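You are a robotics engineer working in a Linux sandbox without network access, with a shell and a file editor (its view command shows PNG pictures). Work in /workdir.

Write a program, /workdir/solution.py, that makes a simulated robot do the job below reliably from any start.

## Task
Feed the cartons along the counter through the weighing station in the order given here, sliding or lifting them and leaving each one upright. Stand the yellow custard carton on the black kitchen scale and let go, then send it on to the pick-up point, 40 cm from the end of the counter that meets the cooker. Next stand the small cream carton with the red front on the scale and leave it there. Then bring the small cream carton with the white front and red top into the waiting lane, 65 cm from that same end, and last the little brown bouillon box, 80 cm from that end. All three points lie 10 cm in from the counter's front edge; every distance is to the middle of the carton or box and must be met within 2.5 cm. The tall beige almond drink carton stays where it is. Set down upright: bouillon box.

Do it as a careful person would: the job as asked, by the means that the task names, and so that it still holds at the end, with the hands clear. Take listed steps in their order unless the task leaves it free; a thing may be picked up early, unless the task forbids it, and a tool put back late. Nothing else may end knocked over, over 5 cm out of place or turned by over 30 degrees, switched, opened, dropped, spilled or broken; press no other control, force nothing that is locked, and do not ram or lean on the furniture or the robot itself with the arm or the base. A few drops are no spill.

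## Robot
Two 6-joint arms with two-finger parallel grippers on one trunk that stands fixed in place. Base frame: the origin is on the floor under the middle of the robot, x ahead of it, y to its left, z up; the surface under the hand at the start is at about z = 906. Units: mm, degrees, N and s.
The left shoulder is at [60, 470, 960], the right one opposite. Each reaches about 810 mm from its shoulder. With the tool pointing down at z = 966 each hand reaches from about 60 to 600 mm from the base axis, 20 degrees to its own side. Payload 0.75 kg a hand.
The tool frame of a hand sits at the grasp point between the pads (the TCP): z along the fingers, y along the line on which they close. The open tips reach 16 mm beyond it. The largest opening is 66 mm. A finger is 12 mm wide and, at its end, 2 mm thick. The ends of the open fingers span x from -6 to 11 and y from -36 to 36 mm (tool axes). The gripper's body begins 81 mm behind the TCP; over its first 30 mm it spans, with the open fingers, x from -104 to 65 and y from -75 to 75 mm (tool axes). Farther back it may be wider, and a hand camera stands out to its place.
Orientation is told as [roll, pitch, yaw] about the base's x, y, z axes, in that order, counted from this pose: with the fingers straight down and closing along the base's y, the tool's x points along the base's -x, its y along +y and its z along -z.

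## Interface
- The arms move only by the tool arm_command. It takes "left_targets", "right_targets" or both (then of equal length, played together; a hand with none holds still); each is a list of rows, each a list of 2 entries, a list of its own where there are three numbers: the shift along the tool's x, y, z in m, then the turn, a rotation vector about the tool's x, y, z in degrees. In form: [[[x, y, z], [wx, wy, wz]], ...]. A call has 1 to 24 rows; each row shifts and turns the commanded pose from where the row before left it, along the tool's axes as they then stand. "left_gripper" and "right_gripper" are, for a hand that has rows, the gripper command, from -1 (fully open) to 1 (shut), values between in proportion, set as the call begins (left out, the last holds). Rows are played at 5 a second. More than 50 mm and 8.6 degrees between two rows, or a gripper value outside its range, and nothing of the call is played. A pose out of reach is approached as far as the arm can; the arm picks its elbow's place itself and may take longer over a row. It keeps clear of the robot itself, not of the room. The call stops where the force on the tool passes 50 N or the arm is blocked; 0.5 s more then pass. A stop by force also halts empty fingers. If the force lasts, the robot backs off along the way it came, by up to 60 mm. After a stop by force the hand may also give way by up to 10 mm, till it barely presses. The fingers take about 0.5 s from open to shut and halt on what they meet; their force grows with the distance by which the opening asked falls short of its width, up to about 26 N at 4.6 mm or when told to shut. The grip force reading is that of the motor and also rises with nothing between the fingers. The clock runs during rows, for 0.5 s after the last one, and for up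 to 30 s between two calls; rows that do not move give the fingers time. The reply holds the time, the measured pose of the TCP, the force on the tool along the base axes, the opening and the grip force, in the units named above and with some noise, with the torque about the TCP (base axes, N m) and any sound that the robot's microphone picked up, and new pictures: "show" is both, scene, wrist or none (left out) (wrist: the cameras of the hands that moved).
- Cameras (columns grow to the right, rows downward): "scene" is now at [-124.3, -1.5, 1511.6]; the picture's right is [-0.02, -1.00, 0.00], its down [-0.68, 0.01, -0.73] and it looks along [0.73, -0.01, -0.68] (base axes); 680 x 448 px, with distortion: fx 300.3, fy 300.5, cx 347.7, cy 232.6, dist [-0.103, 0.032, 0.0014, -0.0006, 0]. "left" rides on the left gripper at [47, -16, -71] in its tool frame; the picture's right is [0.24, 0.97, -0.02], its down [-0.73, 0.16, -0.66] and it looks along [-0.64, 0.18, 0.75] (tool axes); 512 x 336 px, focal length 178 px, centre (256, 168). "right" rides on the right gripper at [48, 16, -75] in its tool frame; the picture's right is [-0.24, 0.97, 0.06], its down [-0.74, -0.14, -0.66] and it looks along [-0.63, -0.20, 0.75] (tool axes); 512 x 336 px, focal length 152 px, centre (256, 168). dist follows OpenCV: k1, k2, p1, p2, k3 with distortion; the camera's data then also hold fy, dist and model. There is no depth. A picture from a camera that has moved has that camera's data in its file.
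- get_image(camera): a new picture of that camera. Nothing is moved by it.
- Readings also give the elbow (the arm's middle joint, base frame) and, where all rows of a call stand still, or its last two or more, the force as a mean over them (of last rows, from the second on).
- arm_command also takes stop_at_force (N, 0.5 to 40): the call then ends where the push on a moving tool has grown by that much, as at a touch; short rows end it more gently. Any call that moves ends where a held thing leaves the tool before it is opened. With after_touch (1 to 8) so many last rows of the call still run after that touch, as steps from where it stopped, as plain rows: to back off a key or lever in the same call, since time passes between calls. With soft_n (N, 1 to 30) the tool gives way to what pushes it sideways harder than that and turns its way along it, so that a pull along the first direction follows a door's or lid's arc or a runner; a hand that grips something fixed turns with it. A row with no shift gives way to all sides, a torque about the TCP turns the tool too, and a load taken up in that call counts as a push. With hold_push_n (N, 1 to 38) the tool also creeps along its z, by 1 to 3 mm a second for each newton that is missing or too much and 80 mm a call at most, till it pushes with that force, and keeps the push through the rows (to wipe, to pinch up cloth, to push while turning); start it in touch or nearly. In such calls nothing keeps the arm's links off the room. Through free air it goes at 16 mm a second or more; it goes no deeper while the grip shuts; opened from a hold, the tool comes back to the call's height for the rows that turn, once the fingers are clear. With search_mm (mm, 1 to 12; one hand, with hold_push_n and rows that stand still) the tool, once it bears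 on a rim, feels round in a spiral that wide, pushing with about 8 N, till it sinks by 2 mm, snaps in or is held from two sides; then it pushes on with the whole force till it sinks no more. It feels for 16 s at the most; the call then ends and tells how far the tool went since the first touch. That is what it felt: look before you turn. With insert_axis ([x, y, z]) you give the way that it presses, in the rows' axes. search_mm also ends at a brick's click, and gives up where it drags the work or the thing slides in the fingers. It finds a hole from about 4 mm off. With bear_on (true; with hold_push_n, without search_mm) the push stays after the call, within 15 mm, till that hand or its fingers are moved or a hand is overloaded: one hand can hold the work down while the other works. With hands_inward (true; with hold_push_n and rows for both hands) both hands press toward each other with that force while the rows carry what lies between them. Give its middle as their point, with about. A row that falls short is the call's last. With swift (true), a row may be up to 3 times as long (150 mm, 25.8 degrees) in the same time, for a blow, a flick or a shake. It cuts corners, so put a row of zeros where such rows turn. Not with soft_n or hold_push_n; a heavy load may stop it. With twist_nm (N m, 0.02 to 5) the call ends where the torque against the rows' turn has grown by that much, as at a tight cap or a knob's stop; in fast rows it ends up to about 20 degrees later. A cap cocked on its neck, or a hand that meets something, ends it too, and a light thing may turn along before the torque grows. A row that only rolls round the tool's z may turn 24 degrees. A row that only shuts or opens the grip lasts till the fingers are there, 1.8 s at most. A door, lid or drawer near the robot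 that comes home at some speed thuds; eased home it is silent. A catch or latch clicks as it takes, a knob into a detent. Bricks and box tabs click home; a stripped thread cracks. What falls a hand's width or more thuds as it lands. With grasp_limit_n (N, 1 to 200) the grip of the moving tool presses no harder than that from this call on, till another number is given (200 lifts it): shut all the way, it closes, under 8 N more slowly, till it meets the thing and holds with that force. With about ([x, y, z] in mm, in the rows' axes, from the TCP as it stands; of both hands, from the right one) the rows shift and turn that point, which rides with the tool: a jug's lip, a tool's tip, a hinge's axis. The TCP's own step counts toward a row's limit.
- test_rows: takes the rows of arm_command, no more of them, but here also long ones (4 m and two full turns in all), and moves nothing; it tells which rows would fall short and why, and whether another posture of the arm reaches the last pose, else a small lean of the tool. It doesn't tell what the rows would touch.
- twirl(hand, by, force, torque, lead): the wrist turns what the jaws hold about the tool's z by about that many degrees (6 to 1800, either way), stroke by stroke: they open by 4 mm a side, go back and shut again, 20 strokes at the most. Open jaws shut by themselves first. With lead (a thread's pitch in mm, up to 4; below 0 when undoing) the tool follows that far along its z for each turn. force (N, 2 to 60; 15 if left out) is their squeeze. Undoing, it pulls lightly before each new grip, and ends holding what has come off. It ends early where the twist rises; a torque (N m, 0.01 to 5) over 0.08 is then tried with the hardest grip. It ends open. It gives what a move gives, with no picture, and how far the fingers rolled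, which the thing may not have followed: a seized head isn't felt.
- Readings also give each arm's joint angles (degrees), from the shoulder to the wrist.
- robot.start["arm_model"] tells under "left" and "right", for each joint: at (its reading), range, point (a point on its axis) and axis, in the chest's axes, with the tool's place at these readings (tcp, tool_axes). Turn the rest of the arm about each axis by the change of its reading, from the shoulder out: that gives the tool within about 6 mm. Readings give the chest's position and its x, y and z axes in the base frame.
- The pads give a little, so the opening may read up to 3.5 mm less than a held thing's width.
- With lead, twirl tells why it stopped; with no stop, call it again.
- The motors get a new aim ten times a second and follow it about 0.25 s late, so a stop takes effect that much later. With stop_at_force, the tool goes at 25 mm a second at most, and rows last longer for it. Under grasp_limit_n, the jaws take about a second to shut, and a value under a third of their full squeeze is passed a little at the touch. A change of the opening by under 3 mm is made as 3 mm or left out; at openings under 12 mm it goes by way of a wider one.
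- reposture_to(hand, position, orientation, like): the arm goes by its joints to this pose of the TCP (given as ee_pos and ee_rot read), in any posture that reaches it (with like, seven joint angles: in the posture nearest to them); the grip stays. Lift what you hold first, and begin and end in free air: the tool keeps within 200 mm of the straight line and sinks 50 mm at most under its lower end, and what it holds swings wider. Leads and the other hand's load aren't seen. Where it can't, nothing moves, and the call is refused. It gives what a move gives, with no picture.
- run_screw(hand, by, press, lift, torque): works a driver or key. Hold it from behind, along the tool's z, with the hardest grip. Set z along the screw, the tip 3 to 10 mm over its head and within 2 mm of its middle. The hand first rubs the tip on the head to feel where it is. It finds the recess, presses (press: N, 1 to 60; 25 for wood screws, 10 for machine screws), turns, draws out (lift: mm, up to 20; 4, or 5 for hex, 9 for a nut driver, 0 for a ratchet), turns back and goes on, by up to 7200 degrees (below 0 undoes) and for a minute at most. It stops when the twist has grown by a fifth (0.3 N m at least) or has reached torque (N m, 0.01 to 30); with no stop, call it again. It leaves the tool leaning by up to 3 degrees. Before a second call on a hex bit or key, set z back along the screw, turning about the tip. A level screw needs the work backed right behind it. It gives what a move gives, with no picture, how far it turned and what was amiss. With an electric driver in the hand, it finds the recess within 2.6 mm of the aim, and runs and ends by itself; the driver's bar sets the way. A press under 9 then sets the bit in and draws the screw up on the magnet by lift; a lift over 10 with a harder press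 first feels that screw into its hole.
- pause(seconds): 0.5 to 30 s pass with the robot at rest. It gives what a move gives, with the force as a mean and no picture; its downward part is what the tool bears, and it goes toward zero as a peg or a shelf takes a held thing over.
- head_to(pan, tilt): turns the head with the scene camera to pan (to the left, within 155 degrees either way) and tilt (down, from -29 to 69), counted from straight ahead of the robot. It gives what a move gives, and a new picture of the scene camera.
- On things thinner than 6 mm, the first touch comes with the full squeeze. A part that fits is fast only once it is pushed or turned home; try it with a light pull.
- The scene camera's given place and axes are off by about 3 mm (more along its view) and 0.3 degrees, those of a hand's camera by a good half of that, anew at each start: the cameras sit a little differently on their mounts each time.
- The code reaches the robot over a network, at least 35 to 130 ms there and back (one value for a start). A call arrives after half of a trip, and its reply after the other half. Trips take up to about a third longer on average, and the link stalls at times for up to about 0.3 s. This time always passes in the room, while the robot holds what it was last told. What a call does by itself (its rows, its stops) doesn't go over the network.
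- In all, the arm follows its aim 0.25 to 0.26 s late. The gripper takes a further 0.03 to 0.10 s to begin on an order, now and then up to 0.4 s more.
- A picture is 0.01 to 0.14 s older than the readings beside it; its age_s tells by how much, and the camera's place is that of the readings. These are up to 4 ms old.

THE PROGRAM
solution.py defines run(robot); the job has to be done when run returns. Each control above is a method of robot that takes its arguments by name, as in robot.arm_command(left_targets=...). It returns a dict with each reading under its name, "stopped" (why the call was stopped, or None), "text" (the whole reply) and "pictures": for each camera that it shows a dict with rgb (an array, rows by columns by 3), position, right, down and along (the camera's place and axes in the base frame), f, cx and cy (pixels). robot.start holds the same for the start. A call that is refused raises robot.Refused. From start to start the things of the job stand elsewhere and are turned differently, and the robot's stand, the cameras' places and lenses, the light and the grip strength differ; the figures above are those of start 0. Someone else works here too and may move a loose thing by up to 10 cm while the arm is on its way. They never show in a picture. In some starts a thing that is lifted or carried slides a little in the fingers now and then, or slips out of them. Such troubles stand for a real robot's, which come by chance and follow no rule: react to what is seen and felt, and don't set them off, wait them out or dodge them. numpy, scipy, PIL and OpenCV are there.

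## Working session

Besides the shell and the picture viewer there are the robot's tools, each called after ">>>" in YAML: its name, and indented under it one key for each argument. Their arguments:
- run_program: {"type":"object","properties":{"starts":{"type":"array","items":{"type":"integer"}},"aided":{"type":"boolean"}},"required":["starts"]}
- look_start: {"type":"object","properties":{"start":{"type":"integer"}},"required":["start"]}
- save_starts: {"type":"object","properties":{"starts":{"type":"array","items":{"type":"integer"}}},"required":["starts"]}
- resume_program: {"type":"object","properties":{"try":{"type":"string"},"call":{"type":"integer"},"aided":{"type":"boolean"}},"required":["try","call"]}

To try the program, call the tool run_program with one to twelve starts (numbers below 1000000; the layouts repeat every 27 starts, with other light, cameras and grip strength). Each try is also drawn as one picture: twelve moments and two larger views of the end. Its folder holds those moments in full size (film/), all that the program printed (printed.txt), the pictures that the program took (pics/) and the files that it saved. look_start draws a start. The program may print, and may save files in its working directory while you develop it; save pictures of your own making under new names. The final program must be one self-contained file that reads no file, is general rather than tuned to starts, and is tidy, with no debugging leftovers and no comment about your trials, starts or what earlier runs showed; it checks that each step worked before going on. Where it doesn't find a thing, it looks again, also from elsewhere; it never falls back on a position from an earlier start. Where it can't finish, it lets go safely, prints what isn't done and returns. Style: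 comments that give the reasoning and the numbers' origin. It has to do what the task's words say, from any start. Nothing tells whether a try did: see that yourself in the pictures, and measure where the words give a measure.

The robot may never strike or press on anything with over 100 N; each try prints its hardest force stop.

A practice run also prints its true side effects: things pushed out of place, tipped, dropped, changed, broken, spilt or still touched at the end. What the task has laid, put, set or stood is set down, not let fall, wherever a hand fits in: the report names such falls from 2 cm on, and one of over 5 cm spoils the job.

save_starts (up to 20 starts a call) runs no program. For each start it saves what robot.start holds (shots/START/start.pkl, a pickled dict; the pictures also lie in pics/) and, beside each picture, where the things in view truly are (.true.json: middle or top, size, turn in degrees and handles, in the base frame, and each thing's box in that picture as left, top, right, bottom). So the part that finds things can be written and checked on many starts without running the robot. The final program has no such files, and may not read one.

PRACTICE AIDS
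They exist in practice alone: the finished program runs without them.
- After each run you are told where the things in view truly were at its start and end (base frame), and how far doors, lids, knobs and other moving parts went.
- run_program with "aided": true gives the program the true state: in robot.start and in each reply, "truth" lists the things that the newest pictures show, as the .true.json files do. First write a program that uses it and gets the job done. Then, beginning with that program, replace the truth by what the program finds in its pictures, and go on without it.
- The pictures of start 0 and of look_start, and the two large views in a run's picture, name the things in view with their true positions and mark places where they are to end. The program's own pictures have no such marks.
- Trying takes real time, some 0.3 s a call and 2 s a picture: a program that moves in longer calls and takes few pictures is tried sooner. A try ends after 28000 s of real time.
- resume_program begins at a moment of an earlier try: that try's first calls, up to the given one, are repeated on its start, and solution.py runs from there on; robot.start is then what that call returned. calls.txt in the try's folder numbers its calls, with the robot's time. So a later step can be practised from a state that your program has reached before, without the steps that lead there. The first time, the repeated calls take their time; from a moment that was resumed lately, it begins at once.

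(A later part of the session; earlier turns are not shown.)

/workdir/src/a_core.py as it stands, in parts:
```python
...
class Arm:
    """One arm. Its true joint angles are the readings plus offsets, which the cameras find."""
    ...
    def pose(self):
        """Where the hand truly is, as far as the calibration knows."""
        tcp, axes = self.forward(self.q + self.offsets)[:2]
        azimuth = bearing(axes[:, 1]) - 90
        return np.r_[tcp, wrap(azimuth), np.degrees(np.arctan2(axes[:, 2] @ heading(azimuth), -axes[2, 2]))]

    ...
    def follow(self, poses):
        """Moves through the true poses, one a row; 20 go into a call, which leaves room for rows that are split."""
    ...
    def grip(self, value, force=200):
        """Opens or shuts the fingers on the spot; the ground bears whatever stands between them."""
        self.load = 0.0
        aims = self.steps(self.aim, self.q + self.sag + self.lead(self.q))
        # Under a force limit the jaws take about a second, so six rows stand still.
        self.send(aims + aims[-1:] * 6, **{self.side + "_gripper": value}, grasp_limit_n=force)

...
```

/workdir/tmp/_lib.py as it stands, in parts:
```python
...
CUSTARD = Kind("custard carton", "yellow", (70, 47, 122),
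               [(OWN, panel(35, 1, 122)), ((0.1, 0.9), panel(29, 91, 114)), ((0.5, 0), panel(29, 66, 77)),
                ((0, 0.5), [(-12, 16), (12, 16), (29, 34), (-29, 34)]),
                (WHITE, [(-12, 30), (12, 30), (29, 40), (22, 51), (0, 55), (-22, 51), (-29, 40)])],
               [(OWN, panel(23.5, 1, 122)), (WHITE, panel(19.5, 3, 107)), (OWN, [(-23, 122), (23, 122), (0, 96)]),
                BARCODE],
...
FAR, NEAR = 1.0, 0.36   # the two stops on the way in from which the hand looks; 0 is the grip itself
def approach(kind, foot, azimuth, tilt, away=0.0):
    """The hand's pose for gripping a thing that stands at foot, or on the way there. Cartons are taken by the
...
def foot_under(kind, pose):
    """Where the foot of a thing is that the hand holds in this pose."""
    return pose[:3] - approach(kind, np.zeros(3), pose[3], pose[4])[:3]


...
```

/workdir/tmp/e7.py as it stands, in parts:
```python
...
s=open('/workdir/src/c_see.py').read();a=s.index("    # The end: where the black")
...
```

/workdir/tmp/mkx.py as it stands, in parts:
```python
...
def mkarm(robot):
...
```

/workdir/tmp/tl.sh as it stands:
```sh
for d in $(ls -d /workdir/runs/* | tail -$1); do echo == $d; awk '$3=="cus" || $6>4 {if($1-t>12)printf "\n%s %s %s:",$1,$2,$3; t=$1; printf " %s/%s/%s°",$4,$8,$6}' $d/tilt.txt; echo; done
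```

```bash
cd /workdir && cat src/b_calib.py src/c_see.py
```

```text
class Calibration:
    """Finds the counter's height, the scene camera's error and the arms' errors together, from spots of
    granite that both the scene camera and a hand's camera have seen."""

    LEVEL = 910.0   # only a first guess: the surface is given as 91 cm high, give or take one
    # The errors to be expected, in mm and degrees, from the robot's description.
    SCENE_SPREAD = np.array([3, 3, 6, 0.3, 0.3, 0.3, 8])                   # camera's shift and turn, counter's height
    ARM_SPREAD = np.array([0.7, 1, 1, 3, 3, 3, 2, 2, 4, 0.2, 0.2, 0.2])    # six joints, camera's shift and turn

    def __init__(self):
        self.scene_error, self.level = np.zeros(6), self.LEVEL
        self.views = []

    def scene_camera(self, picture):
        return Camera(picture).nudged(self.scene_error)

    def add(self, arm, picture, scene_picture, scene_clear):
        """Takes in a hand's picture; tells whether the granite was recognised in it."""
        hand = arm.camera(picture, arm.q)
        hand_clear = 1 - outline(hand, arm.solids()[-5:-1]).astype(np.float32)
        # The 6 degrees by which a hand may be off shift its view by up to 30 cells; after two views it is far less.
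        known = sum(view[0] is arm for view in self.views) >= 2
        pairs = match_granite(self.scene_camera(scene_picture), scene_clear, hand, hand_clear, self.level,
                              10 if known else 30)
        if pairs is not None:
            self.views.append((arm, picture, arm.q.copy(), scene_picture, *pairs))
        return pairs is not None

    def fit(self, arm, with_scene):
        """Least squares over the arm's views; the scene's part is kept once things have been located by it."""
        views = [view[1:] for view in self.views if view[0] is arm]

        def misses(x):
            arm.offsets, arm.mount_error = x[:6], x[6:12]
            if with_scene:
                self.scene_error, self.level = x[12:18], self.LEVEL + x[18]
            # The spots of one view share its errors, so each counts as if it were 2 pixels unsure.
            parts = [(arm.camera(picture, q).project(self.scene_camera(scene).onto_level(spots, self.level))
                      - pixels).ravel() / 2 for picture, q, scene, spots, pixels in views]
            return np.concatenate(parts + [x / spread])

        spread = np.r_[self.ARM_SPREAD, self.SCENE_SPREAD][:19 if with_scene else 12]
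        start = np.r_[arm.offsets, arm.mount_error, self.scene_error, self.level - self.LEVEL][:len(spread)]
        return misses(least_squares(misses, start, x_scale=spread, max_nfev=8).x)


# ---------------------------------------------------------------- what the things look like

OWN, WHITE = (1, 0), (0, 1)   # a colour is told as its shares of the thing's own colour and of white


def panel(half, low, high):
    """A rectangle in the middle of a face."""
    return [(-half, low), (half, low), (half, high), (-half, high)]


class Kind:
    """A box with its print. Faces are lists of (colour, polygon), in mm across and up; opposite faces are alike.
    Rounds are upright cylinders, (colour, radius, low, high). After a turn by `period` the thing looks the same."""

    def __init__(self, name, hue, size, front=(), side=(), top=(), rounds=(), period=180, weight=0.0):
        self.name, self.hue, self.period, self.weight = name, hue, period, weight
        self.capped = rounds is CAP
        self.half = np.array(size[:2]) / 2
        self.height = CAP_TOP if self.capped else size[2]
        self.corners = block((-self.half[0], self.half[0]), (-self.half[1], self.half[1]), (0, self.height))
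        patches = [(UP, colour, [(a, b, size[2]) for a, b in polygon]) for colour, polygon in top]
        for colour, radius, low, high in rounds:
            ring = [radius * heading(angle) for angle in range(0, 360, 30)]
            patches += [(a + b, colour, [a + low * UP, b + low * UP, b + high * UP, a + high * UP])
                        for a, b in zip(ring, ring[1:] + ring[:1])]
            patches.append((UP, colour, [point + high * UP for point in ring]))
        for k, face in enumerate((side, front, side, front)):
            normal, across = heading(90 * k), heading(90 * k + 90)
            patches += [(normal, colour, [self.half[k % 2] * normal + a * across + b * UP for a, b in polygon])
                        for colour, polygon in face]
        self.points = np.vstack([polygon for _, _, polygon in patches])
        self.normals = np.array([normal for normal, _, _ in patches])
        self.ends = np.cumsum([0] + [len(polygon) for _, _, polygon in patches])
        self.planes = (self.normals * self.points[self.ends[:-1]]).sum(1)
        self.colours = [(255.0 * own, 255.0 * white, 255.0) for _, (own, white), _ in patches]

    def solid(self, place):
        """The corners of the thing at a place, which is [x, y, z of the foot, yaw]."""
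        return place[:3] + self.corners @ turn(UP * np.radians(place[3])).T

    def paint(self, place, camera, corner, zoom, shape):
        """The thing as the camera would see it in a window: own colour, white and cover, from 0 to 1."""
        axes = turn(UP * np.radians(place[3]))
        # OpenCV takes the corners in sixteenths of a pixel.
        pixels = ((camera.project(place[:3] + self.points @ axes.T) - corner) * zoom * 16).round().astype(np.int32)
        canvas = np.zeros((shape[1], shape[0], 3), np.uint8)
        for k in np.flatnonzero(self.normals @ ((camera.position - place[:3]) @ axes) > self.planes):
            cv2.fillPoly(canvas, [pixels[self.ends[k]:self.ends[k + 1]]], self.colours[k], cv2.LINE_AA, 4)
        return canvas.astype(np.float32) / 255


# Sizes (width, depth, height) and the larger fields of the print are measured on the products. The weights are
# those of the full packs. Sizes may differ by some percent, so the last look before a grip also fits the height.
CAP_FOOT, CAP_TOP = 125.5, 136.5
CAP = [((0, 0.6), 16, 122.5, CAP_FOOT), (OWN, 13, CAP_FOOT, CAP_TOP)]   # the spout's flange and the screw cap
EAR = (OWN, [(-26, 121), (26, 121), (0, 95)])                           # the top's corner, folded down the side
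BARCODE = ((0, 0.4), panel(16, 6, 26))
CUSTARD = Kind("custard carton", "yellow", (70, 47, 122),
               [(OWN, panel(35, 1, 122)), ((0.1, 0.9), panel(29, 91, 114)), ((0.5, 0), panel(29, 66, 77)),
                ((0, 0.5), [(-12, 16), (12, 16), (29, 34), (-29, 34)]),
                (WHITE, [(-12, 30), (12, 30), (29, 40), (22, 51), (0, 55), (-22, 51), (-29, 40)])],
               [(OWN, panel(23.5, 1, 122)), (WHITE, panel(19.5, 3, 107)), (OWN, [(-23, 122), (23, 122), (0, 96)]),
                BARCODE],
               [(OWN, panel(36, -23.5, 23.5))], rounds=CAP, weight=6.5)
RED_CREAM = Kind("red-fronted cream carton", "red", (52, 52, 121),
                 [(OWN, panel(26, 0, 121)), ((0.5, 0.3), panel(21, 100, 107)), ((0.5, 0.3), panel(14, 73, 88)),
                  (WHITE, [(-26, 25), (-12, 30), (8, 49), (26, 57), (26, 63), (8, 59), (-26, 46)])],
                 [(OWN, panel(26, 0, 121)), (WHITE, panel(22.5, 3, 108)), EAR, BARCODE],
                 [(OWN, panel(27, -26, 26))], rounds=CAP, weight=3.2)
WHITE_CREAM = Kind("white-fronted cream carton", "red", (52, 52, 121),
                   [(OWN, panel(26, 0, 121)), (WHITE, panel(26, 42, 119)), ((0.25, 0.65), panel(18, 69, 109))],
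                   [(WHITE, panel(26, 0, 121)), EAR, BARCODE],
                   [(OWN, panel(27, -26, 26))], rounds=CAP, weight=3.2)
BOUILLON = Kind("bouillon box", "brown", (86, 22, 71),
                [(OWN, panel(43, 3, 71)), ((0.3, 0.2), panel(18, 8, 32)), ((0.6, 0), panel(12, 36, 66))],
                [(OWN, panel(11, 3, 71)), (WHITE, panel(10, 3, 65))],
                [(OWN, panel(43, -11, 11)), ((0.3, 0.4), panel(15, -5, 8))], weight=0.8)
SCALE = Kind("scale", "black", (170, 220, 18), [(OWN, panel(80, 8, 18))], [(OWN, panel(105, 8, 18))],
             [(OWN, panel(83, -107, 107)), ((0, 0.7), panel(32, -100, -70)), ((0.3, 0.1), panel(23, 83, 98))],
             period=360)
ALMOND = Kind("almond drink carton", "beige", (88, 60, 194),
              [(WHITE, panel(44, 0, 194)), ((0.9, 0.5), panel(44, 0, 88)),
               ((0.2, 0.9), [(-18, 34), (40, 34), (40, 88), (-18, 88)]),
               ((0.3, 0), [(0, 45), (22, 45), (37, 65), (22, 80), (0, 80), (-15, 65)])],
              [(WHITE, panel(30, 0, 194)), ((0.9, 0.6), [(-30, 194), (30, 194), (0, 164)]), BARCODE],
              [((0.9, 0.6), panel(44, -30, 30))])
BLENDER = Kind("blender", "red", (180, 180, 380), period=20,
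               rounds=[(OWN, 86, 12, 70), (OWN, 79, 70, 110), (OWN, 67, 110, 150), ((0, 0), 50, 150, 178)])


class Look:
    """A picture as shares of plain colours. The granite's mean colour in that camera sets the white balance."""

    def __init__(self, camera, hidden, granite):
        self.camera, self.hidden = camera, hidden
        rgb = camera.picture["rgb"].astype(np.float32)
        grey = granite.mean()
        r, g, b = cv2.split(rgb * np.float32(grey / granite))
        # Redness and yellowness are ratios, so shade doesn't change them. Each ramp runs from the granite's value,
        # or from that of the nearest other print, to the value of the print itself: brown is a weak red with some
        # yellow, beige is bright and nearly grey, and black has none of the granite's bright speckles.
        red, yellow = (r - np.maximum(g, b)) / (r + 20), (g - b) / (g + 20)
        self.shares = {
            "red": ramp(red, 0.12, 0.5) * ramp((g - b) / (r + 20), 0.3, 0.15),
            "yellow": ramp(yellow, 0.04, 0.2) * ramp(red, 0.2, 0.1) * ramp(g, 0.6 * grey, grey),
            "brown": ramp(red + yellow, 0.05, 0.22) * ramp(red, 0.02, 0.08) * ramp(red, 0.45, 0.3),
            "beige": ramp(red + yellow, -0.12, 0) * ramp(red + yellow, 0.4, 0.25) * ramp(g, grey + 15, grey + 55),
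            "black": ramp(cv2.dilate(cv2.GaussianBlur(rgb.max(2), (0, 0), 0.7), np.ones((3, 3))), grey, 0.6 * grey),
            "white": ramp(rgb.min(2), grey + 15, min(grey + 100, 245))}


class Window:
    """The part of a look round a thing, scaled so that the thing is `pixels` long, for comparing it with paintings.
    What the arms or nearer things hide is left out of the comparison."""

    def __init__(self, look, kind, place, others, pixels, margin):
        self.camera, self.kind = look.camera, kind
        distance = np.linalg.norm(place[:3] + kind.height / 2 * UP - self.camera.position)
        self.grain = max(kind.height, 2 * kind.half.max()) / pixels
        self.zoom = distance / self.camera.focal[0] / self.grain
        self.spread = 2 * (pixels // 8) + 1   # borders count up to an eighth of the thing to either side
        spots = self.camera.project(kind.solid(place))
        self.corner = np.maximum(spots.min(0) - margin / self.zoom, 0)
        far = np.minimum(spots.max(0) + margin / self.zoom, np.array(self.camera.size) - 1)
        self.shape = tuple(((far - self.corner) * self.zoom).astype(int))
        self.usable = min(self.shape) > margin + 4 and spots.min() > -5000   # in the picture, not behind the camera
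        if self.usable:
            nearer = [solid for solid in others if np.linalg.norm(solid.mean(0) - self.camera.position) < distance]
            clear = self.cut(1 - (look.hidden | outline(self.camera, nearer)).astype(np.float32))
            self.clear = np.float32(clear > 0.99)[..., None]
            self.seen = self.cut(np.dstack([look.shares[kind.hue], look.shares["white"]])) * self.clear
            self.evening = self.clear / (self.smooth(self.clear) + 1e-3)   # so that what is hidden makes no border

    def cut(self, image):
        if self.zoom < 0.8:   # shrinking without a blur would alias the granite's speckles
            image = cv2.GaussianBlur(image, (0, 0), 0.4 / self.zoom)
        matrix = np.c_[np.eye(2), -self.corner] * self.zoom
        return cv2.warpAffine(image.astype(np.float32), matrix, self.shape, flags=cv2.INTER_LINEAR)

    def paint(self, place):
        return self.kind.paint(place, self.camera, self.corner, self.zoom, self.shape)

    def smooth(self, image):
        return cv2.blur(image, (self.spread, self.spread)).reshape(image.shape)

    def compare(self, place):
        """How much of the painting's contrast the picture has, and how much there is. The contrast is the painting
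        less its blurred self: it weighs the borders between colours, whatever lies behind the thing."""
        painting = self.paint(place)[..., :2] * self.clear
        contrast = (painting - self.smooth(painting) * self.evening).ravel()
        return np.array([contrast @ self.seen.ravel(), contrast @ painting.ravel()])


def in_view(look, kind, place, others):
    """Whether the look should show a good third of the thing; a whole painting has a contrast of 1100 to 2000."""
    window = Window(look, kind, place, others, 100, 22)
    # No coarser than 3.5 mm a pixel, and no flatter than 30 degrees: from there on the scale's top is a mirror.
    ray = look.camera.position - place[:3]
    near = np.linalg.norm(ray) < min(3.5 * look.camera.focal[0], 2 * ray[2])
    return near and window.usable and window.compare(place)[1] > 650


def windows_on(looks, kind, place, others, pixels=100):
    """The looks' windows on a thing, with a margin for the blur and for the fit to move in."""
    windows = [Window(look, kind, place, others, pixels, 0.22 * pixels) for look in looks]
    return [window for window in windows if window.usable]


def agreement(windows, place):
    """How strongly the windows show the thing at this place, and what share of its contrast they have."""
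    found, wanted = sum((window.compare(place) for window in windows), np.array([0.0, 1.0]))
    return found / np.sqrt(wanted), found / wanted


def candidates(look, kind, seeds, spacing, count):
    """Rough places of a thing: its painting at each seed, in each yaw, is slid over the picture nearby."""
    pixels = 36   # about what a carton spans in the scene camera
    reach = int(0.7 * spacing * pixels / max(kind.height, 2 * kind.half.max()))   # half the diagonal between seeds
    found = []
    for seed in seeds:
        window = Window(look, kind, np.r_[seed, 45], [], pixels, 7 + reach)
        if not window.usable or window.seen[..., 0].max() < 0.5:
            continue
        seen = cv2.copyMakeBorder(window.seen, *[reach] * 4, cv2.BORDER_CONSTANT)
        middle = seed + kind.height / 2 * UP
        for yaw in np.arange(0, kind.period, 20):
            painting = window.paint(np.r_[seed, yaw])[..., :2]
            contrast = painting - window.smooth(painting)
            fits = cv2.matchTemplate(seen, contrast, cv2.TM_CCORR) / np.sqrt((contrast * painting).sum() + 1)
            _, best, _, spot = cv2.minMaxLoc(fits)
            shifted = look.camera.project(middle) + (np.array(spot) - reach) / window.zoom
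            there = look.camera.onto_level(shifted, middle[2])
            if np.linalg.norm(there - middle) < 1.5 * spacing:
                found.append((best, np.r_[there[:2], seed[2], yaw]))
    places = []   # those within 25 mm and 35 degrees of a better one would be refined to the same place
    for _, place in sorted(found, key=lambda entry: -entry[0]):
        if all(np.linalg.norm((place - other)[:2]) > 25 or abs(wrap(2 * (place - other)[3])) > 70 for other in places):
            places.append(place)
    return places[:count]


def refine(looks, kind, place, others=(), free_height=False):
    """The place that fits all looks best, the strength of that fit, and the share of contrast that was found."""
    free = [0, 1, 2, 3] if free_height else [0, 1, 3]
    for pixels, step in ((50, 10.0), (100, 3.0)):   # coarse, then fine
        windows = windows_on(looks, kind, place, others, pixels)
        moves = step * np.diag([1, 1, 0.5, 55 / kind.half.max()])[free]   # each shifts an edge by about the step
        simplex = np.vstack([np.zeros(len(free)), np.eye(len(free))])
        best = minimize(lambda amounts: -agreement(windows, place + amounts @ moves)[0], simplex[0],
                        method="Nelder-Mead", options=dict(initial_simplex=simplex, xatol=0.1, fatol=0.05, maxfev=120))
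        place = place + best.x @ moves
    return place, *agreement(windows, place)


class Counter:
    """The counter's frame: u runs from the cooker's end along the front edge, v in from that edge."""

    LENGTH, DEPTH = 1070, 600   # the worktop's size; it only bounds the search, which runs 6 cm past the far end
    SLAB = 30.0   # the worktop's thickness; its lower edge is the one that stands out against the white doors

    def __init__(self, corner, yaw):
        self.corner, self.yaw = corner, yaw

    def point(self, u, v):
        return self.corner + np.multiply.outer(u, heading(self.yaw)) + np.multiply.outer(v, heading(self.yaw + 90))

    def measure(self, point):
        """The u and v of a point."""
        return np.array([(point[:3] - self.corner) @ heading(self.yaw + turned) for turned in (0, 90)])


def find_counter(camera, hidden, level):
    """The counter's frame from a scene picture, or None if its front edge or its end can't be made out."""
    grey = log_grey(camera)
    grain = np.abs(cv2.GaussianBlur(grey, (0, 0), 0.8) - cv2.GaussianBlur(grey, (0, 0), 2.5))
    speckled = ramp(cv2.medianBlur(grain, 5), 0.015, 0.04)   # from the camera's own grain to that of the granite
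    stone = np.median(grey[(cv2.blur(speckled, (25, 25)) > 0.75) & (hidden == 0)])
    image = np.dstack([speckled, ramp(cv2.GaussianBlur(grey, (0, 0), 0.8), stone + 0.1, stone + 0.35), grey,
                       np.ones_like(grey)]) * (1 - hidden[..., None])

    def strip(frame, us, vs):
        """How speckled, bright, light and visible the picture is on a grid in that frame."""
        return cv2.split(camera.sample(image, frame.point(*np.meshgrid(us, vs, indexing="ij"))))

    # The front edge, roughly: the longest straight border between smooth bright doors and speckled stone,
    # 20 to 90 cm away and up to 70 degrees askew. A vote is a centimetre of such a border.
    below = np.r_[camera.position[:2], level - Counter.SLAB]
    vs, lines = np.arange(200, 900, 4.0), []
    for yaw in np.arange(-160, -20, 1.0):
        stony, bright = strip(Counter(below, yaw), np.arange(-900, 900, 10.0), vs)[:2]
        doors = cv2.blur(bright * (1 - stony), (3, 1))
        votes = (doors[:, :-12] * cv2.blur(stony * (1 - 0.7 * bright), (9, 1))[:, 8:-4]).sum(0)
        lines.append((votes.max(), yaw, vs[votes.argmax() + 3]))
    votes, yaw, v = max(lines)
    if votes < 12:
        return None
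    front = Counter(Counter(below, yaw).point(0, v), yaw)

    # Finely: a line through the steepest falls of brightness near it, one every 15 mm.
    us, vs = np.arange(-900, 900, 3.0), np.arange(-30, 31, 1.0)
    _, bright, shade, seen = (part.reshape(-1, 5, len(vs)).mean(1) for part in strip(front, us, vs))
    fall = np.exp(shade[:, :-6]) - np.exp(shade[:, 6:])
    good = (seen.min(1) > 0.99) & (bright[:, 10:22].mean(1) > 0.6) & (bright[:, 42:].mean(1) < 0.4)
    if good.sum() < 12:
        return None
    us, edges = us[2::5][good], vs[3 + fall.argmax(1)][good]
    line = np.zeros(2)
    for tolerance in (6, 2):
        line = least_squares(lambda x: x[0] + x[1] * us / 500 - edges, line, loss="cauchy", f_scale=tolerance).x
    front = Counter(front.point(0, line[0]) + Counter.SLAB * UP, yaw + np.degrees(line[1] / 500))

    # The end, roughly: the cut that leaves the most dark on its left and the most stone between it and the middle
    # of the doors. A shiny pot on the cooker is outweighed by the black hob between it and the counter.
    us = np.arange(np.median(us) - Counter.LENGTH, np.median(us), 1.0)
    _, _, shade, seen = strip(front, us, np.arange(15, 200, 3.0))
    light = ramp(shade.sum(1) / (seen.sum(1) + 1e-6), stone - 0.45, stone - 0.05)
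    cut = np.clip(np.cumsum(light - 0.5).argmin(), 80, len(us) - 80)

    # Finely: the steepest step near it. It has to be in plain view, with 6 cm of cooker and of stone beside it.
    def step(k, width):
        return light[k:k + width].mean() - light[k - width:k].mean()

    end = max(range(cut - 20, cut + 21), key=lambda k: step(k, 25) + step(k, 5))
    if step(end, 60) < 0.4 or seen[end - 60:end + 60].mean(1).min() < 0.4:
        return None
    return Counter(front.point(us[end] - 3, 0), front.yaw)   # the last 3 mm are rounded off and look dark
```

```bash
cd /workdir && cat > src/y_strong.py <<'EOF'


# ---- development only: overestimate the shoulder so that the stall branch gets exercised
_init0 = Arm.__init__
def _init1(s, *a):
    _init0(s, *a); s.strength = 18500.0
Arm.__init__ = _init1
EOF
./build.sh a_core.py b_calib.py c_see.py d_plan.py e_job.py y_strong.py y_tilt.py z_dev.py && echo built
```

```text
built
```

>>> run_program:
  starts: [344]
  aided: true

```text
start 344: the program ran to its end; ended at 337 s after 194 calls; force stops 3, the hardest at 50 N; side effects: none; picture: runs/039_start344/film.png
truly, at the start (base frame, mm): custard carton middle [579.0, -165.0, 977.0], turned -93.0 degrees; kitchen scale pan top [634.0, -6.0, 928.0], turned -102.0 degrees; counter worktop top [627.0, -8.0, 910.0], turned -83.0 degrees; light cream carton middle [596.0, -314.0, 977.0], turned -172.0 degrees; light cream carton middle [562.0, -452.0, 977.0], turned 172.0 degrees; bouillon box middle [438.0, -503.0, 946.0], turned -83.0 degrees; saucepan lid middle [389.0, 680.0, 1046.0], turned 7.0 degrees; saucepan middle [471.0, 689.0, 979.0], turned 7.0 degrees; lid middle [562.0, -452.0, 1041.0], turned 172.0 degrees; lid middle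 [596.0, -314.0, 1041.0], turned -172.0 degrees; wooden spatula middle [702.0, 433.0, 1068.0], turned 143.0 degrees; slotted spoon middle [688.0, 381.0, 1081.0], turned -157.0 degrees; lid middle [579.0, -165.0, 1041.0], turned -93.0 degrees; cooker oven dial middle [235.0, 581.0, 833.0], turned to 0.0 degrees (shut 0.0, open 260.0); whisk middle [735.0, 435.0, 1064.0], turned 124.0 degrees; wooden spoon middle [743.0, 352.0, 1069.0], turned -83.0 degrees
truly, at the end (base frame, mm): custard carton middle [402.0, 112.0, 977.0], turned -65.0 degrees; kitchen scale pan top [634.0, -6.0, 928.0], turned -102.0 degrees; counter worktop top [627.0, -8.0, 910.0], turned -83.0 degrees; light cream carton middle [626.0, -16.0, 995.0], turned -118.0 degrees; light cream carton middle [429.0, -140.0, 977.0], turned -148.0 degrees; bouillon box middle [446.0, -287.0, 946.0], turned -58.0 degrees; saucepan lid middle [389.0, 680.0, 1046.0], turned 7.0 degrees; mug middle [179.0, -752.0, 958.0], turned 57.0 degrees; saucepan middle [471.0, 689.0, 979.0], turned 7.0 degrees; sponge middle [-21.0, -884.0, 927.0]; cooker oven dial middle [235.0, 581.0, 833.0], turned to 0.0 degrees (shut 0.0, open 260.0); cooker front right knob middle [222.0, 697.0, 833.0], turned to 0.0 degrees (shut 0.0, open 160.0); kettle switch middle [120.0, -985.0, 948.0], turned to 0.0 degrees (shut 0.0, open 14.0); cooker back right knob middle [209.0, 812.0, 833.0], turned to 0.0 degrees (shut 0.0, open 160.0); kettle lid middle [183.0, -1076.0, 1125.0], turned to -0.0 degrees (shut 0.0, open 82.0); kettle middle [155.0, -1079.0, 1024.0], turned -173.0 degrees
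truly, parts that move: cooker oven dial turns from 0 (shut) to 260 (open) degrees: 0 at the start, 0 to 0 on the way, 0 at the end; cooker front right knob turns from 0 (shut) to 160 (open) degrees: 0 at the start, 0 to 0 on the way, 0 at the end; cooker back right knob turns from 0 (shut) to 160 (open) degrees: 0 at the start, 0 to 0 on the way, 0 at the end; kitchen scale tare button slides from 0 (shut) to 2 (open) mm: -0 at the start, -0 to -0 on the way, -0 at the end; blender speed dial turns from 0 (shut) to 120 (open) degrees: 0 at the start, 0 to 0 on the way, 0 at the end; top counter drawer slides from 0 (shut) to 475 (open) mm: 0 at the start, 0 to 0 on the way, 0 at the end; kettle lid turns from 0 (shut) to 82 (open) degrees: -0 at the start, -0 to -0 on the way, -0 at the end; microwave door turns from 0 (shut) to 100 (open) degrees: 0 at the start, 0 to 0 on the way, 0 at the end
The right arm got stuck with the custard carton and sets it down on the way.
```

```bash
cd /workdir && bash tmp/tl.sh 1; grep -v settle runs/039_start344/trace.txt | cut -c1-200 | head -70
```

```text
== /workdir/runs/039_start344

90.6 r cus: r599/918/1° r601/930/0° r623/949/0° r718/941/0° r717/928/0°
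124.2 r cus: r717/942/0° r704/928/1° r702/932/1° r698/939/0° r697/943/1° r696/938/1° r698/943/1° r693/913/1° r693/910/0°
195.6 l cus: r560/941/0° r495/916/1° r499/926/0° r495/910/0°
  5 search 1 sca[538 301   0 259] cus[694 243   0  87] red[844 242   0 190] whi[979 194   0  -7] bou[1016   65    0   96] ble[961 447   0  -5] alm[741 497   0  59] 7s
 16 calib right 5 level 908.8 [ 0.2  0.1  0.2 -1.4  0.4 -1. ] [ 0.8  1.3  3.6 -0.1 -0.1 -0.1] [ 1.7  0.9 -0.5 -0.   0.2  0. ]
 16 search 5 sca[538 299   0 256] cus[694 244   0  89] red[845 243   0   8] whi[980 195   0  -7] bou[1016   65    0   96] ble[953 430   0 -73] alm[743 501   0  54] 96s
 17 PLAN custa right tilt 70 az [ 8. 39.] via [552 304] goal [552 304  18] lift 14.0 2s
 20   recheck red[-3  0 -1] whi[ -4   4 166]
 20   recheck
 26  pick True gap 25.6 56 0.89 [-1.9 -0.1 -0.7 -0.6]
 27   recheck
 41   recheck
 41   recheck
 41 DELIVERED custa the scale 14.6
 41 PLAN custa right tilt 70 az [39. 37.] via [455 206] goal [400 100   0] lift 14.0 6s
 44   recheck
 44   recheck
 50  pick True gap 25.7 59 0.89 [-1.7 -2.1  0.2 -0.1]
 51   recheck
 58 EXC in send Stop('stopped in row 5 (right hand): the force on the tool passed its limit at 50 N (the readings are from after the stop); the commanded pose is now 
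 58 EXC in follow Stop('stopped in row 5 (right hand): the force on the tool passed its limit at 50 N (the readings are from after the stop); the commanded pose is now 
 61 EXC in send Stop('stopped in row 3 (right hand): the force on the tool passed its limit at 50 N (the readings are from after the stop); the commanded pose is now 
 61 EXC in follow Stop('stopped in row 3 (right hand): the force on the tool passed its limit at 50 N (the readings are from after the stop); the commanded pose is now 
 64 EXC in send Stop('stopped in row 3 (right hand): the force on the tool passed its limit at 50 N (the readings are from after the stop); the commanded pose is now 
 64 EXC in follow Stop('stopped in row 3 (right hand): the force on the tool passed its limit at 50 N (the readings are from after the stop); the commanded pose is now 
 75   recheck
 75 PLAN custa left tilt 42 az [-43. -46.] via [400 100] goal [400 100   0] lift 14.0 0s
 88 calib left 5 level 908.8 [ 0.5  0.4 -0.2 -1.4  0.1 -0.5] [-0.1 -0.6  0.2 -0.1  0.1  0.1] [ 1.7  0.9 -0.5 -0.   0.2  0. ]
 91   recheck whi[   5   -5 -166]
 91   recheck cus[ 2  1 -3]
 97  pick True gap 26.2 48 0.77 [-0.5  0.7 -0.  -0.1]
 98   recheck
109   recheck
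109 DELIVERED custa 400 1.1
109 PLAN red-f right tilt 70 az [-14.  39.] via [552 304] goal [552 304  18] lift 14.0 4s
114   recheck whi[-3  2  0]
114   recheck
120  pick True gap 26.0 40 0.66 [-3.1  2.   1.3  1.8]
121   recheck
137   recheck
137   recheck
137 DELIVERED red-f the scale 14.6
137 PLAN white right tilt 42 az [ 2. 42.] via [650 100] goal [650 100   0] lift 14.0 0s
140   recheck
140   recheck
147  pick False gap 39.1 39 0.74 [ 0.9 -1.2  0.2 -0.8]
150   recheck
150 PLAN white right tilt 42 az [ 2. 42.] via [650 100] goal [650 100   0] lift 14.0 0s
153   recheck
153   recheck
160  pick True gap 26.2 38 0.74 [-0.3  0.5  0.5  1.2]
161   recheck
174   recheck
174 DELIVERED white 650 3.7
174 PLAN bouil right tilt 0 az [276. 301.] via [800 100] goal [800 100   0] lift 14.0 0s
177   recheck
177   recheck
182  pick True gap 23.6
183   recheck
191   recheck
191 DELIVERED bouil 800 3.3
194   recheck
194 REVIEW [1.1, 14.6, 3.7, 3.3] sca[538 299   0 256] cus[399  99   0 114] red[553 304  18  62] whi[652  97   0  33] bou[801  97   0 122] ble[953 430   0 -73] alm[743 501   0  54] corner [260.4 496.  
```

View /workdir/runs/039_start344/film.png

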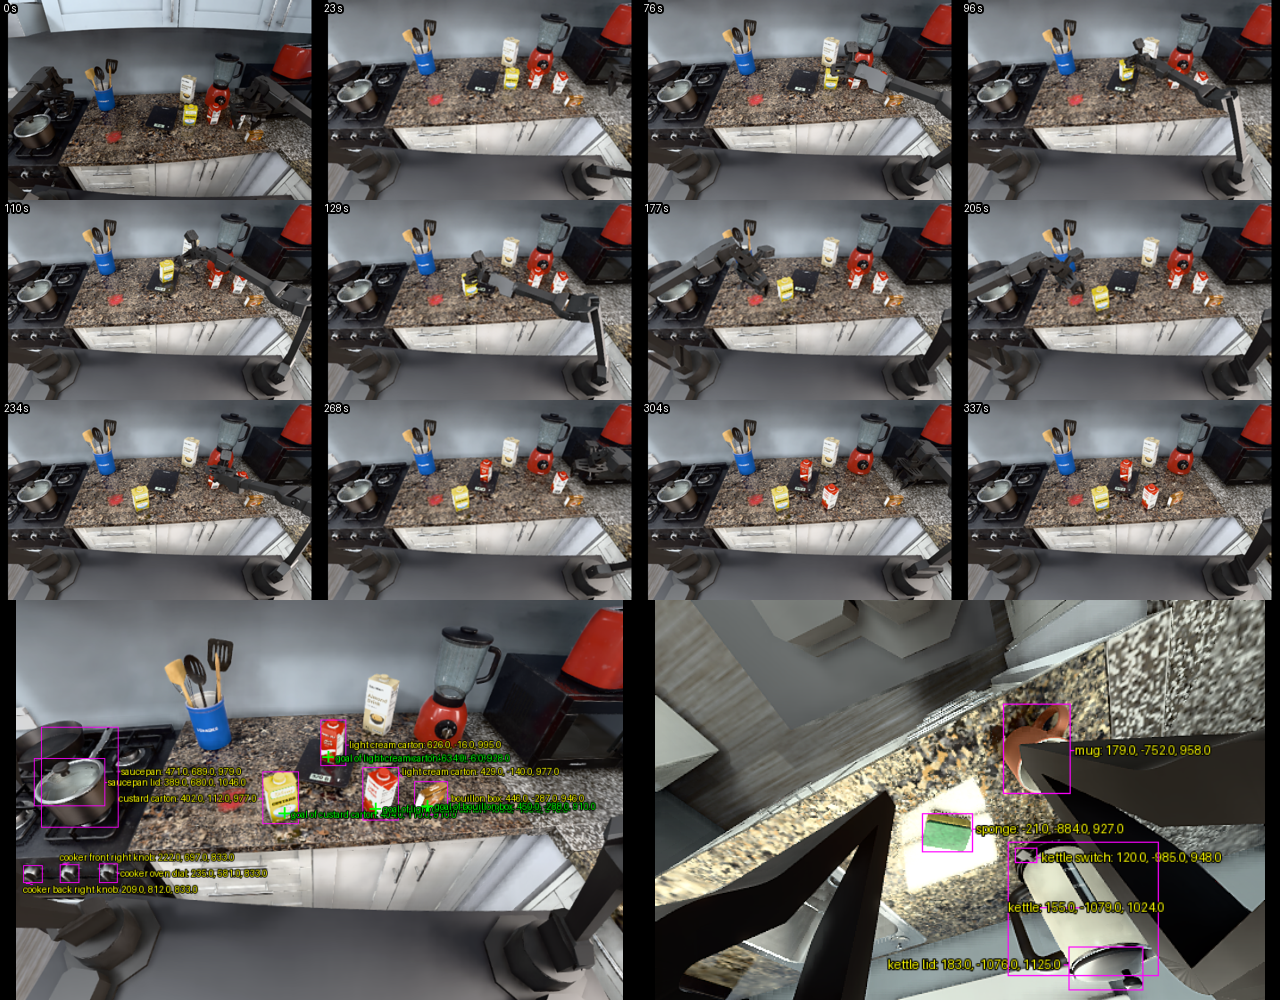

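```bash
cd /workdir && cut -c1-180 runs/038_start56/trace.txt | head -75; cat runs/038_start56/tilt.txt | cut -c1-150 | head -40
```

```text
  6 search 1 sca[460 361   0 278] cus[626 345   0  88] red[751 330   0 110] whi[871 291   0  56] bou[933 187   0  95] ble[857 479   0   0] alm[668 560   0  88] 8s
 17 calib right 5 level 912.8 [ 0.2 -0.3  0.4 -0.5 -2.6  1.8] [ 0.4  0.7  0.4 -0.1  0.1  0. ] [ 0.5 -0.7  5.6  0.3 -0.  -0.1]
 17 search 5 sca[458 360   0 277] cus[622 345   0  89] red[748 329   0 112] whi[866 290   0  55] bou[928 186   0  96] ble[854 476   0   5] alm[667 564   0  89] 91s
 18 PLAN custa right tilt 70 az [16. 19.] via [644 260] goal [485 175   0] lift 14.0 17s
 19    settle [-0.7  0.3  0.3]
 21   recheck
 21   recheck
 25    settle [-5.5 -1.1  3.1] -> [ 0.2 -0.3 -0.1] 1
 27  pick True gap 25.3 41 0.73 [-0.6  0.7  0.1  4.9]
 28   recheck
 34    settle [ 3.3  3.  -2.3]
 40    settle [-2.9  0.9 -0.3]
 42    settle [-3.1 -2.  -1.1]
 45   recheck
 45 PLAN custa left tilt 70 az [-23. -31.] via [437 221] goal [450 367  18] lift 14.0 10s
 58 calib left 5 level 912.8 [-0.9 -0.1  0.   1.9 -1.7 -2.6] [ 0.9 -0.6  0.2 -0.1 -0.  -0. ] [ 0.5 -0.7  5.6  0.3 -0.  -0.1]
 59    settle [-1.1  2.4  0.6]
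 61   recheck
 61   recheck
 65    settle [-7.1  0.8  5. ] -> [ 0.3  0.2 -0.9] 1
 67  pick True gap 25.3 48 0.8 [-0.5 -0.4 -0.4 -4.7]
 68   recheck
 72    settle [ 4.6 -1.9 -6.9] -> [ 3.2 -3.7  0.2] 2
 76    settle [-2.4 -1.6  7.9]
 78    settle [-0.7  1.2  2.7]
 82   recheck
 82   recheck cus[ 5 15 -1]
 82 PLAN custa left tilt 70 az [-15. -31.] via [450 367] goal [450 367  18] lift 14.0 11s
 83    settle [1.1 0.3 7.5]
 85   recheck
 85   recheck
 89    settle [-4.8  0.9  4.7] -> [-0.5  0.3 -0.5] 1
 91  pick True gap 26.2 49 0.84 [-1.6  0.1  0.5  3. ]
 92   recheck
100    settle [ 0.6 -2.3 -5.5] -> [ 2.1 -0.1 -2.2] 2
102    settle [-1.5  2.4  7.9]
104    settle [-1.5  2.3  1.4]
108   recheck
108   recheck cus[5 7 0]
108 DELIVERED custa the scale 19.3
108 PLAN custa left tilt 70 az [-46. -68.] via [400 100] goal [400 100   0] lift 14.0 28s
109    settle [-1.4  0.7  2.5]
111   recheck
111   recheck
115    settle [-4.   3.   3.5] -> [-0.6 -1.2  0.1] 1
117  pick True gap 25.7 48 0.83 [ 1.   0.3 -0.5 -1.7]
118   recheck
126    settle [ 3.1 -0.8 -5.7] -> [ 3.3 -2.3  1. ] 2
134    settle [-3.4  1.2 -0.4]
138    settle [-2.5  1.8  4.8] -> [-2.9  4.   0.5] 2
141   recheck cus[-7  1 -4]
141 DELIVERED custa 400 10.8
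141 PLAN red-f right tilt 60 az [ 7. 22.] via [550 175] goal [550 175   0] lift 14.0 10s
144    settle [-6.3  8.3  0.4]
146   recheck cus[ 3 -4  3]
146   recheck
150    settle [-5.3 -0.2  1.6] -> [0.  0.6 1.2] 1
152  pick True gap 26.2 32 0.59 [-3.7  0.9  1.9 -0.4]
153   recheck
157    settle [ 1.2  1.1 -5.5] -> [ 2.1  1.2 -1.8] 2
163    settle [ 0.3 -2.   5.6]
165    settle [-2.8 -3.2  0.7]
168   recheck
168 PLAN red-f left tilt 70 az [-26. -31.] via [454 271] goal [450 367  18] lift 14.0 8s
172    settle [-8.9 -4.4  8.3]
174   recheck
174   recheck
178    settle [-3.5  2.5  3.7] -> [ 0.7  0.6 -0.6] 1
180  pick True gap 26.2 37 0.66 [ 0.8  0.   0.5 -2.7]
181   recheck
183    settle [ 1.9 -2.1 -2.7]
189    settle [-1.   1.4  2.3]
193    settle [-0.2  2.2  3.7] -> [-0.7  1.8  2.2] 2
197   recheck
197   recheck
115.9 r cus r694 tilt 0 foot 914 c [647.0, -108.0, 980.0] gap 25.3 pan [[693.0, 78.0, 932.0]]
120.5 r cus r667 tilt 0 foot 914 c [625.0, -123.0, 980.0] gap 25.3 pan [[693.0, 78.0, 932.0]]
122.5 r cus r670 tilt 0 foot 927 c [627.0, -120.0, 993.0] gap 25.3 pan [[693.0, 78.0, 932.0]]
124.8 r cus r651 tilt 0 foot 922 c [607.0, -123.0, 989.0] gap 25.3 pan [[693.0, 78.0, 932.0]]
127.4 r cus r645 tilt 1 foot 955 c [558.0, -64.0, 1023.0] gap 25.3 pan [[693.0, 78.0, 932.0]]
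130.0 r cus r663 tilt 1 foot 935 c [492.0, 29.0, 1002.0] gap 25.3 pan [[693.0, 78.0, 932.0]]
132.2 r cus r661 tilt 0 foot 914 c [491.0, 27.0, 981.0] gap 25.3 pan [[693.0, 78.0, 932.0]]
198.4 l cus r625 tilt 1 foot 924 c [495.0, 28.0, 992.0] gap 25.3 pan [[693.0, 78.0, 932.0]]
199.5 l cus r625 tilt 1 foot 932 c [494.0, 26.0, 999.0] gap 25.3 pan [[693.0, 78.0, 932.0]]
201.5 l cus r615 tilt 1 foot 942 c [524.0, 74.0, 1010.0] gap 25.3 pan [[693.0, 78.0, 932.0]]
204.8 l cus r734 tilt 0 foot 953 c [679.0, 84.0, 1020.0] gap 25.3 pan [[693.0, 78.0, 932.0]]
207.1 l cus r734 tilt 1 foot 932 c [679.0, 87.0, 999.0] gap 25.3 pan [[693.0, 78.0, 932.0]]
243.9 l cus r696 tilt 1 foot 932 c [659.0, 119.0, 999.0] gap 26.2 pan [[693.0, 78.0, 932.0]]
248.9 l cus r665 tilt 2 foot 931 c [631.0, 135.0, 999.0] gap 26.2 pan [[693.0, 78.0, 932.0]]
250.7 l cus r666 tilt 2 foot 940 c [632.0, 134.0, 1008.0] gap 26.2 pan [[693.0, 78.0, 932.0]]
251.9 l cus r666 tilt 2 foot 943 c [634.0, 136.0, 1012.0] gap 26.2 pan [[693.0, 78.0, 932.0]]
254.0 l cus r732 tilt 3 foot 952 c [684.0, 87.0, 1021.0] gap 26.2 pan [[693.0, 78.0, 932.0]]
256.4 l cus r732 tilt 2 foot 931 c [684.0, 88.0, 999.0] gap 26.2 pan [[693.0, 78.0, 932.0]]
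310.3 l cus r699 tilt 1 foot 932 c [655.0, 110.0, 999.0] gap 25.7 pan []
315.2 l cus r670 tilt 4 foot 931 c [630.0, 125.0, 1000.0] gap 25.7 pan []
317.0 l cus r671 tilt 3 foot 939 c [630.0, 125.0, 1008.0] gap 25.7 pan []
318.1 l cus r672 tilt 3 foot 945 c [631.0, 123.0, 1014.0] gap 25.7 pan []
320.5 l cus r655 tilt 3 foot 939 c [610.0, 122.0, 1008.0] gap 25.7 pan []
323.1 l cus r629 tilt 3 foot 945 c [578.0, 121.0, 1014.0] gap 25.7 pan []
324.4 l cus r624 tilt 3 foot 945 c [573.0, 120.0, 1013.0] gap 25.7 pan []
328.4 l cus r504 tilt 2 foot 928 c [406.0, 108.0, 996.0] gap 25.7 pan [[693.0, 78.0, 932.0]]
330.1 l cus r504 tilt 3 foot 917 c [407.0, 108.0, 986.0] gap 25.7 pan [[693.0, 78.0, 932.0]]
331.3 l cus r502 tilt 3 foot 913 c [406.0, 109.0, 982.0] gap 25.7 pan [[693.0, 78.0, 932.0]]
374.0 r lig r667 tilt 1 foot 922 c [674.0, -216.0, 989.0] gap 26.2 pan [[693.0, 78.0, 932.0]]
375.2 r lig r668 tilt 1 foot 926 c [675.0, -216.0, 993.0] gap 26.2 pan [[693.0, 78.0, 932.0]]
377.4 r lig r641 tilt 1 foot 928 c [616.0, -153.0, 995.0] gap 26.2 pan [[693.0, 78.0, 932.0]]
379.6 r lig r625 tilt 1 foot 932 c [560.0, -97.0, 999.0] gap 26.2 pan [[693.0, 78.0, 932.0]]
381.8 r lig r621 tilt 1 foot 934 c [505.0, -37.0, 1001.0] gap 26.2 pan [[693.0, 78.0, 932.0]]
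384.0 r lig r618 tilt 1 foot 915 c [502.0, -38.0, 982.0] gap 26.2 pan [[693.0, 78.0, 932.0]]
428.8 l lig r676 tilt 0 foot 925 c [504.0, -41.0, 992.0] gap 26.2 pan [[693.0, 78.0, 932.0]]
430.6 l lig r665 tilt 1 foot 939 c [536.0, 5.0, 1006.0] gap 26.2 pan [[693.0, 78.0, 932.0]]
433.0 l lig r673 tilt 0 foot 948 c [603.0, 69.0, 1014.0] gap 26.2 pan []
435.1 l lig r733 tilt 0 foot 947 c [685.0, 83.0, 1013.0] gap 26.2 pan []
437.1 l lig r734 tilt 0 foot 933 c [685.0, 84.0, 1000.0] gap 26.2 pan []
438.2 l lig r733 tilt 0 foot 932 c [685.0, 84.0, 998.0] gap 26.2 pan []
```

```bash
cd /workdir && cat tmp/j1.py; echo ----; cat tmp/mkx.py; echo ----; head -5 runs/038_start56/calls.txt; ls runs/038_start56 runs/038_start56/film
```

```text
import pickle,sys,numpy as np
np.set_printoptions(precision=1,suppress=True,linewidth=220)
L=pickle.load(open(sys.argv[1]+'/log.pkl','rb'));t0,t1=float(sys.argv[2]),float(sys.argv[3]);s=sys.argv[4] if len(sys.argv)>4 else 'right';t=0
for e in L:
    if e[0]=='arm_command':
        r=e[2];t=r['time']
        if t0<t<t1:
            p=np.array(r[s+'_ee_pos']);print(t,p,'r%.0f'%np.hypot(p[0]-60,abs(p[1]-(470 if s=='left' else -470))),'q',np.array(r[s+'_joint angles'])[[0,1,3,4,5]],'F',np.array(r[s+'_wrist_force']),(r['stopped'] or '')[:17])
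    if e[0]=='note' and e[1]=='send' and t0<t<t1: d=e[2];print('      aims sh',d['aims'][:,1],'lag',(d['aims'][-1]-d['q'])[:3])
----
# builds a resume experiment: mkx.py rundir time bodyfile
import pickle,sys,numpy as np,subprocess
L=pickle.load(open(sys.argv[1]+'/log.pkl','rb'));T=float(sys.argv[2]);t=0
for e in L:
    if e[0]=='arm_command': t=e[2]['time']
    if e[0]=='note' and e[1]=='send' and abs(t-T)<0.01: d=e[2]
s={k:v for k,v in L[0][2].items() if k!='truth'}
src=''.join(open('/workdir/src/'+f).read() for f in('a_core.py','b_calib.py','c_see.py','d_plan.py'))
src+=f'''
import pickle
S,D=pickle.loads({pickle.dumps((s,d))!r})
def mkarm(robot):
    np.set_printoptions(precision=1,suppress=True,linewidth=200)
    for p in S['pictures'].values(): p['rgb']=np.zeros((336,512,3),np.uint8)
    class R: start=S
    a=Arm(R,D['side']);a.robot=robot;a.offsets=D['off'];a.load=D['load'];a.sense=D['sense'];a.read(robot.start);a.aim=D['aims'][-1]
    a.sag=np.clip(a.aim-a.q-a.lead(a.q),-2.5,2.5);f=a.send
    def send(aims,**o):
        q0=a.q.copy();r=f(aims,**o);p=a.pose()
        print(r['time'],len(aims),'r%.0f z%.0f q1 %.1f dq %.1f lag %.1f'%(a.reach(p),p[2],a.q[1],a.q[1]-q0[1],(a.aim-a.q)[1]),np.array(r[a.side+'_wrist_force']));return r
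    a.send=send
    return a
'''+open(sys.argv[3]).read()
open('/workdir/solution.py','w').write(src)
----
1 3.4 s arm_command
2 6.7 s arm_command
3 10.1 s arm_command
4 13.3 s arm_command
5 14.5 s head_to
runs/038_start56:
calls.txt
film
film.png
log.pkl
pics
printed.txt
solution.py
tilt.txt
trace.txt

runs/038_start56/film:
00_0s.png
01_16s.png
02_98s.png
03_120s.png
04_162s.png
05_194s.png
06_238s.png
07_292s.png
08_351s.png
09_414s.png
10_496s.png
11_530s.png
```

```bash
cd /workdir && python3 tmp/j1.py runs/038_start56 203 216 left; sed -n '/ 20[0-9]\.[0-9] s\| 21[0-9]\.[0-9] s/p' runs/038_start56/calls.txt; ls runs/038_start56/pics | sed -n '25,50p'
```

```text
204.8 [ 678.2   78.4 1083.4] r732 q [32.5 42.1 45.7 -1.  23. ] F [-27.4  17.  -12. ] 
      aims sh [14.8 18.2 19.9 21.8 23.7 25.7 27.9 30.2 32.7 35.4 38.5 42.  42. ] lag [-0.  -0.1 -1.7]
207.1 [ 679.7   81.  1063.2] r732 q [32.2 42.3 48.7 -0.8 20.7] F [ 0.1 -1.3 -0.1] 
      aims sh [41.8 41.4 41.2 41.3 41.5 41.6 41.6] lag [ 0.1 -0.7  0.4]
209.2 [ 680.3   82.6 1061.7] r731 q [32.1 42.3 48.9 -1.7 20.5] F [-8.6  5.2  0. ] 
      aims sh [42.5 42.5 42.5 42.5 42.5 42.5 42.5] lag [0.1 0.2 0.1]
211.9 [ 594.3  136.8 1114.6] r630 q [32.2 21.5 66.6 -1.3 36.4] F [ 7.1 -5.6 -3.8] 
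      aims sh [39.7 37.4 34.3 30.8 27.5 24.5 22.1 20.6 20.  20. ] lag [ 0.2 -1.5 -0.8]
73 201.5 s arm_command
74 201.6 s get_image
75 204.8 s arm_command
76 205.0 s get_image
77 207.1 s arm_command
78 207.2 s get_image
79 209.2 s arm_command
80 211.9 s arm_command
81 212.0 s get_image
82 212.2 s get_image
027_scene.json
027_scene.png
029_right.json
029_right.png
036_scene.json
036_scene.png
038_right.json
038_right.png
041_right.json
041_right.png
043_right.json
043_right.png
045_right.json
045_right.png
048_right.json
048_right.png
050_right.json
050_right.png
052_right.json
052_right.png
056_right.json
056_right.png
063_left.json
063_left.png
065_left.json
065_left.png
```

```bash
cd /workdir && cat > tmp/body_rel.py <<'EOF'

def run(robot):
    a=mkarm(robot)
    def tr(tag):
        r=robot.get_image(camera='left')
        c=[t for t in r['truth'] if 'custard' in t['name']]
        l=sorted([t for t in r['truth'] if t['name']=='lid'],key=lambda t:np.linalg.norm(np.array(t['centre'])-a.pose()[:3]))
        print(tag,a.pose(),a.gap,[(t['centre'],t.get('tilt')) for t in c],l[0]['centre'] if l else None)
    tr('before'); now=a.pose(); foot=foot_under(CUSTARD,now); foot[2]=930.8
    a.grip(-1); tr('opened')
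    goal=approach(CUSTARD,foot,now[3],now[4],FAR); s=a.pose(); print('goal',goal)
    for f in (0.03,0.1,0.2,0.35,1):
        a.follow([s+(goal-s)*f]); tr('back %.2f'%f)
EOF
python3 tmp/mkx.py runs/038_start56 207.1 tmp/body_rel.py && echo ok
```

```text
ok
```

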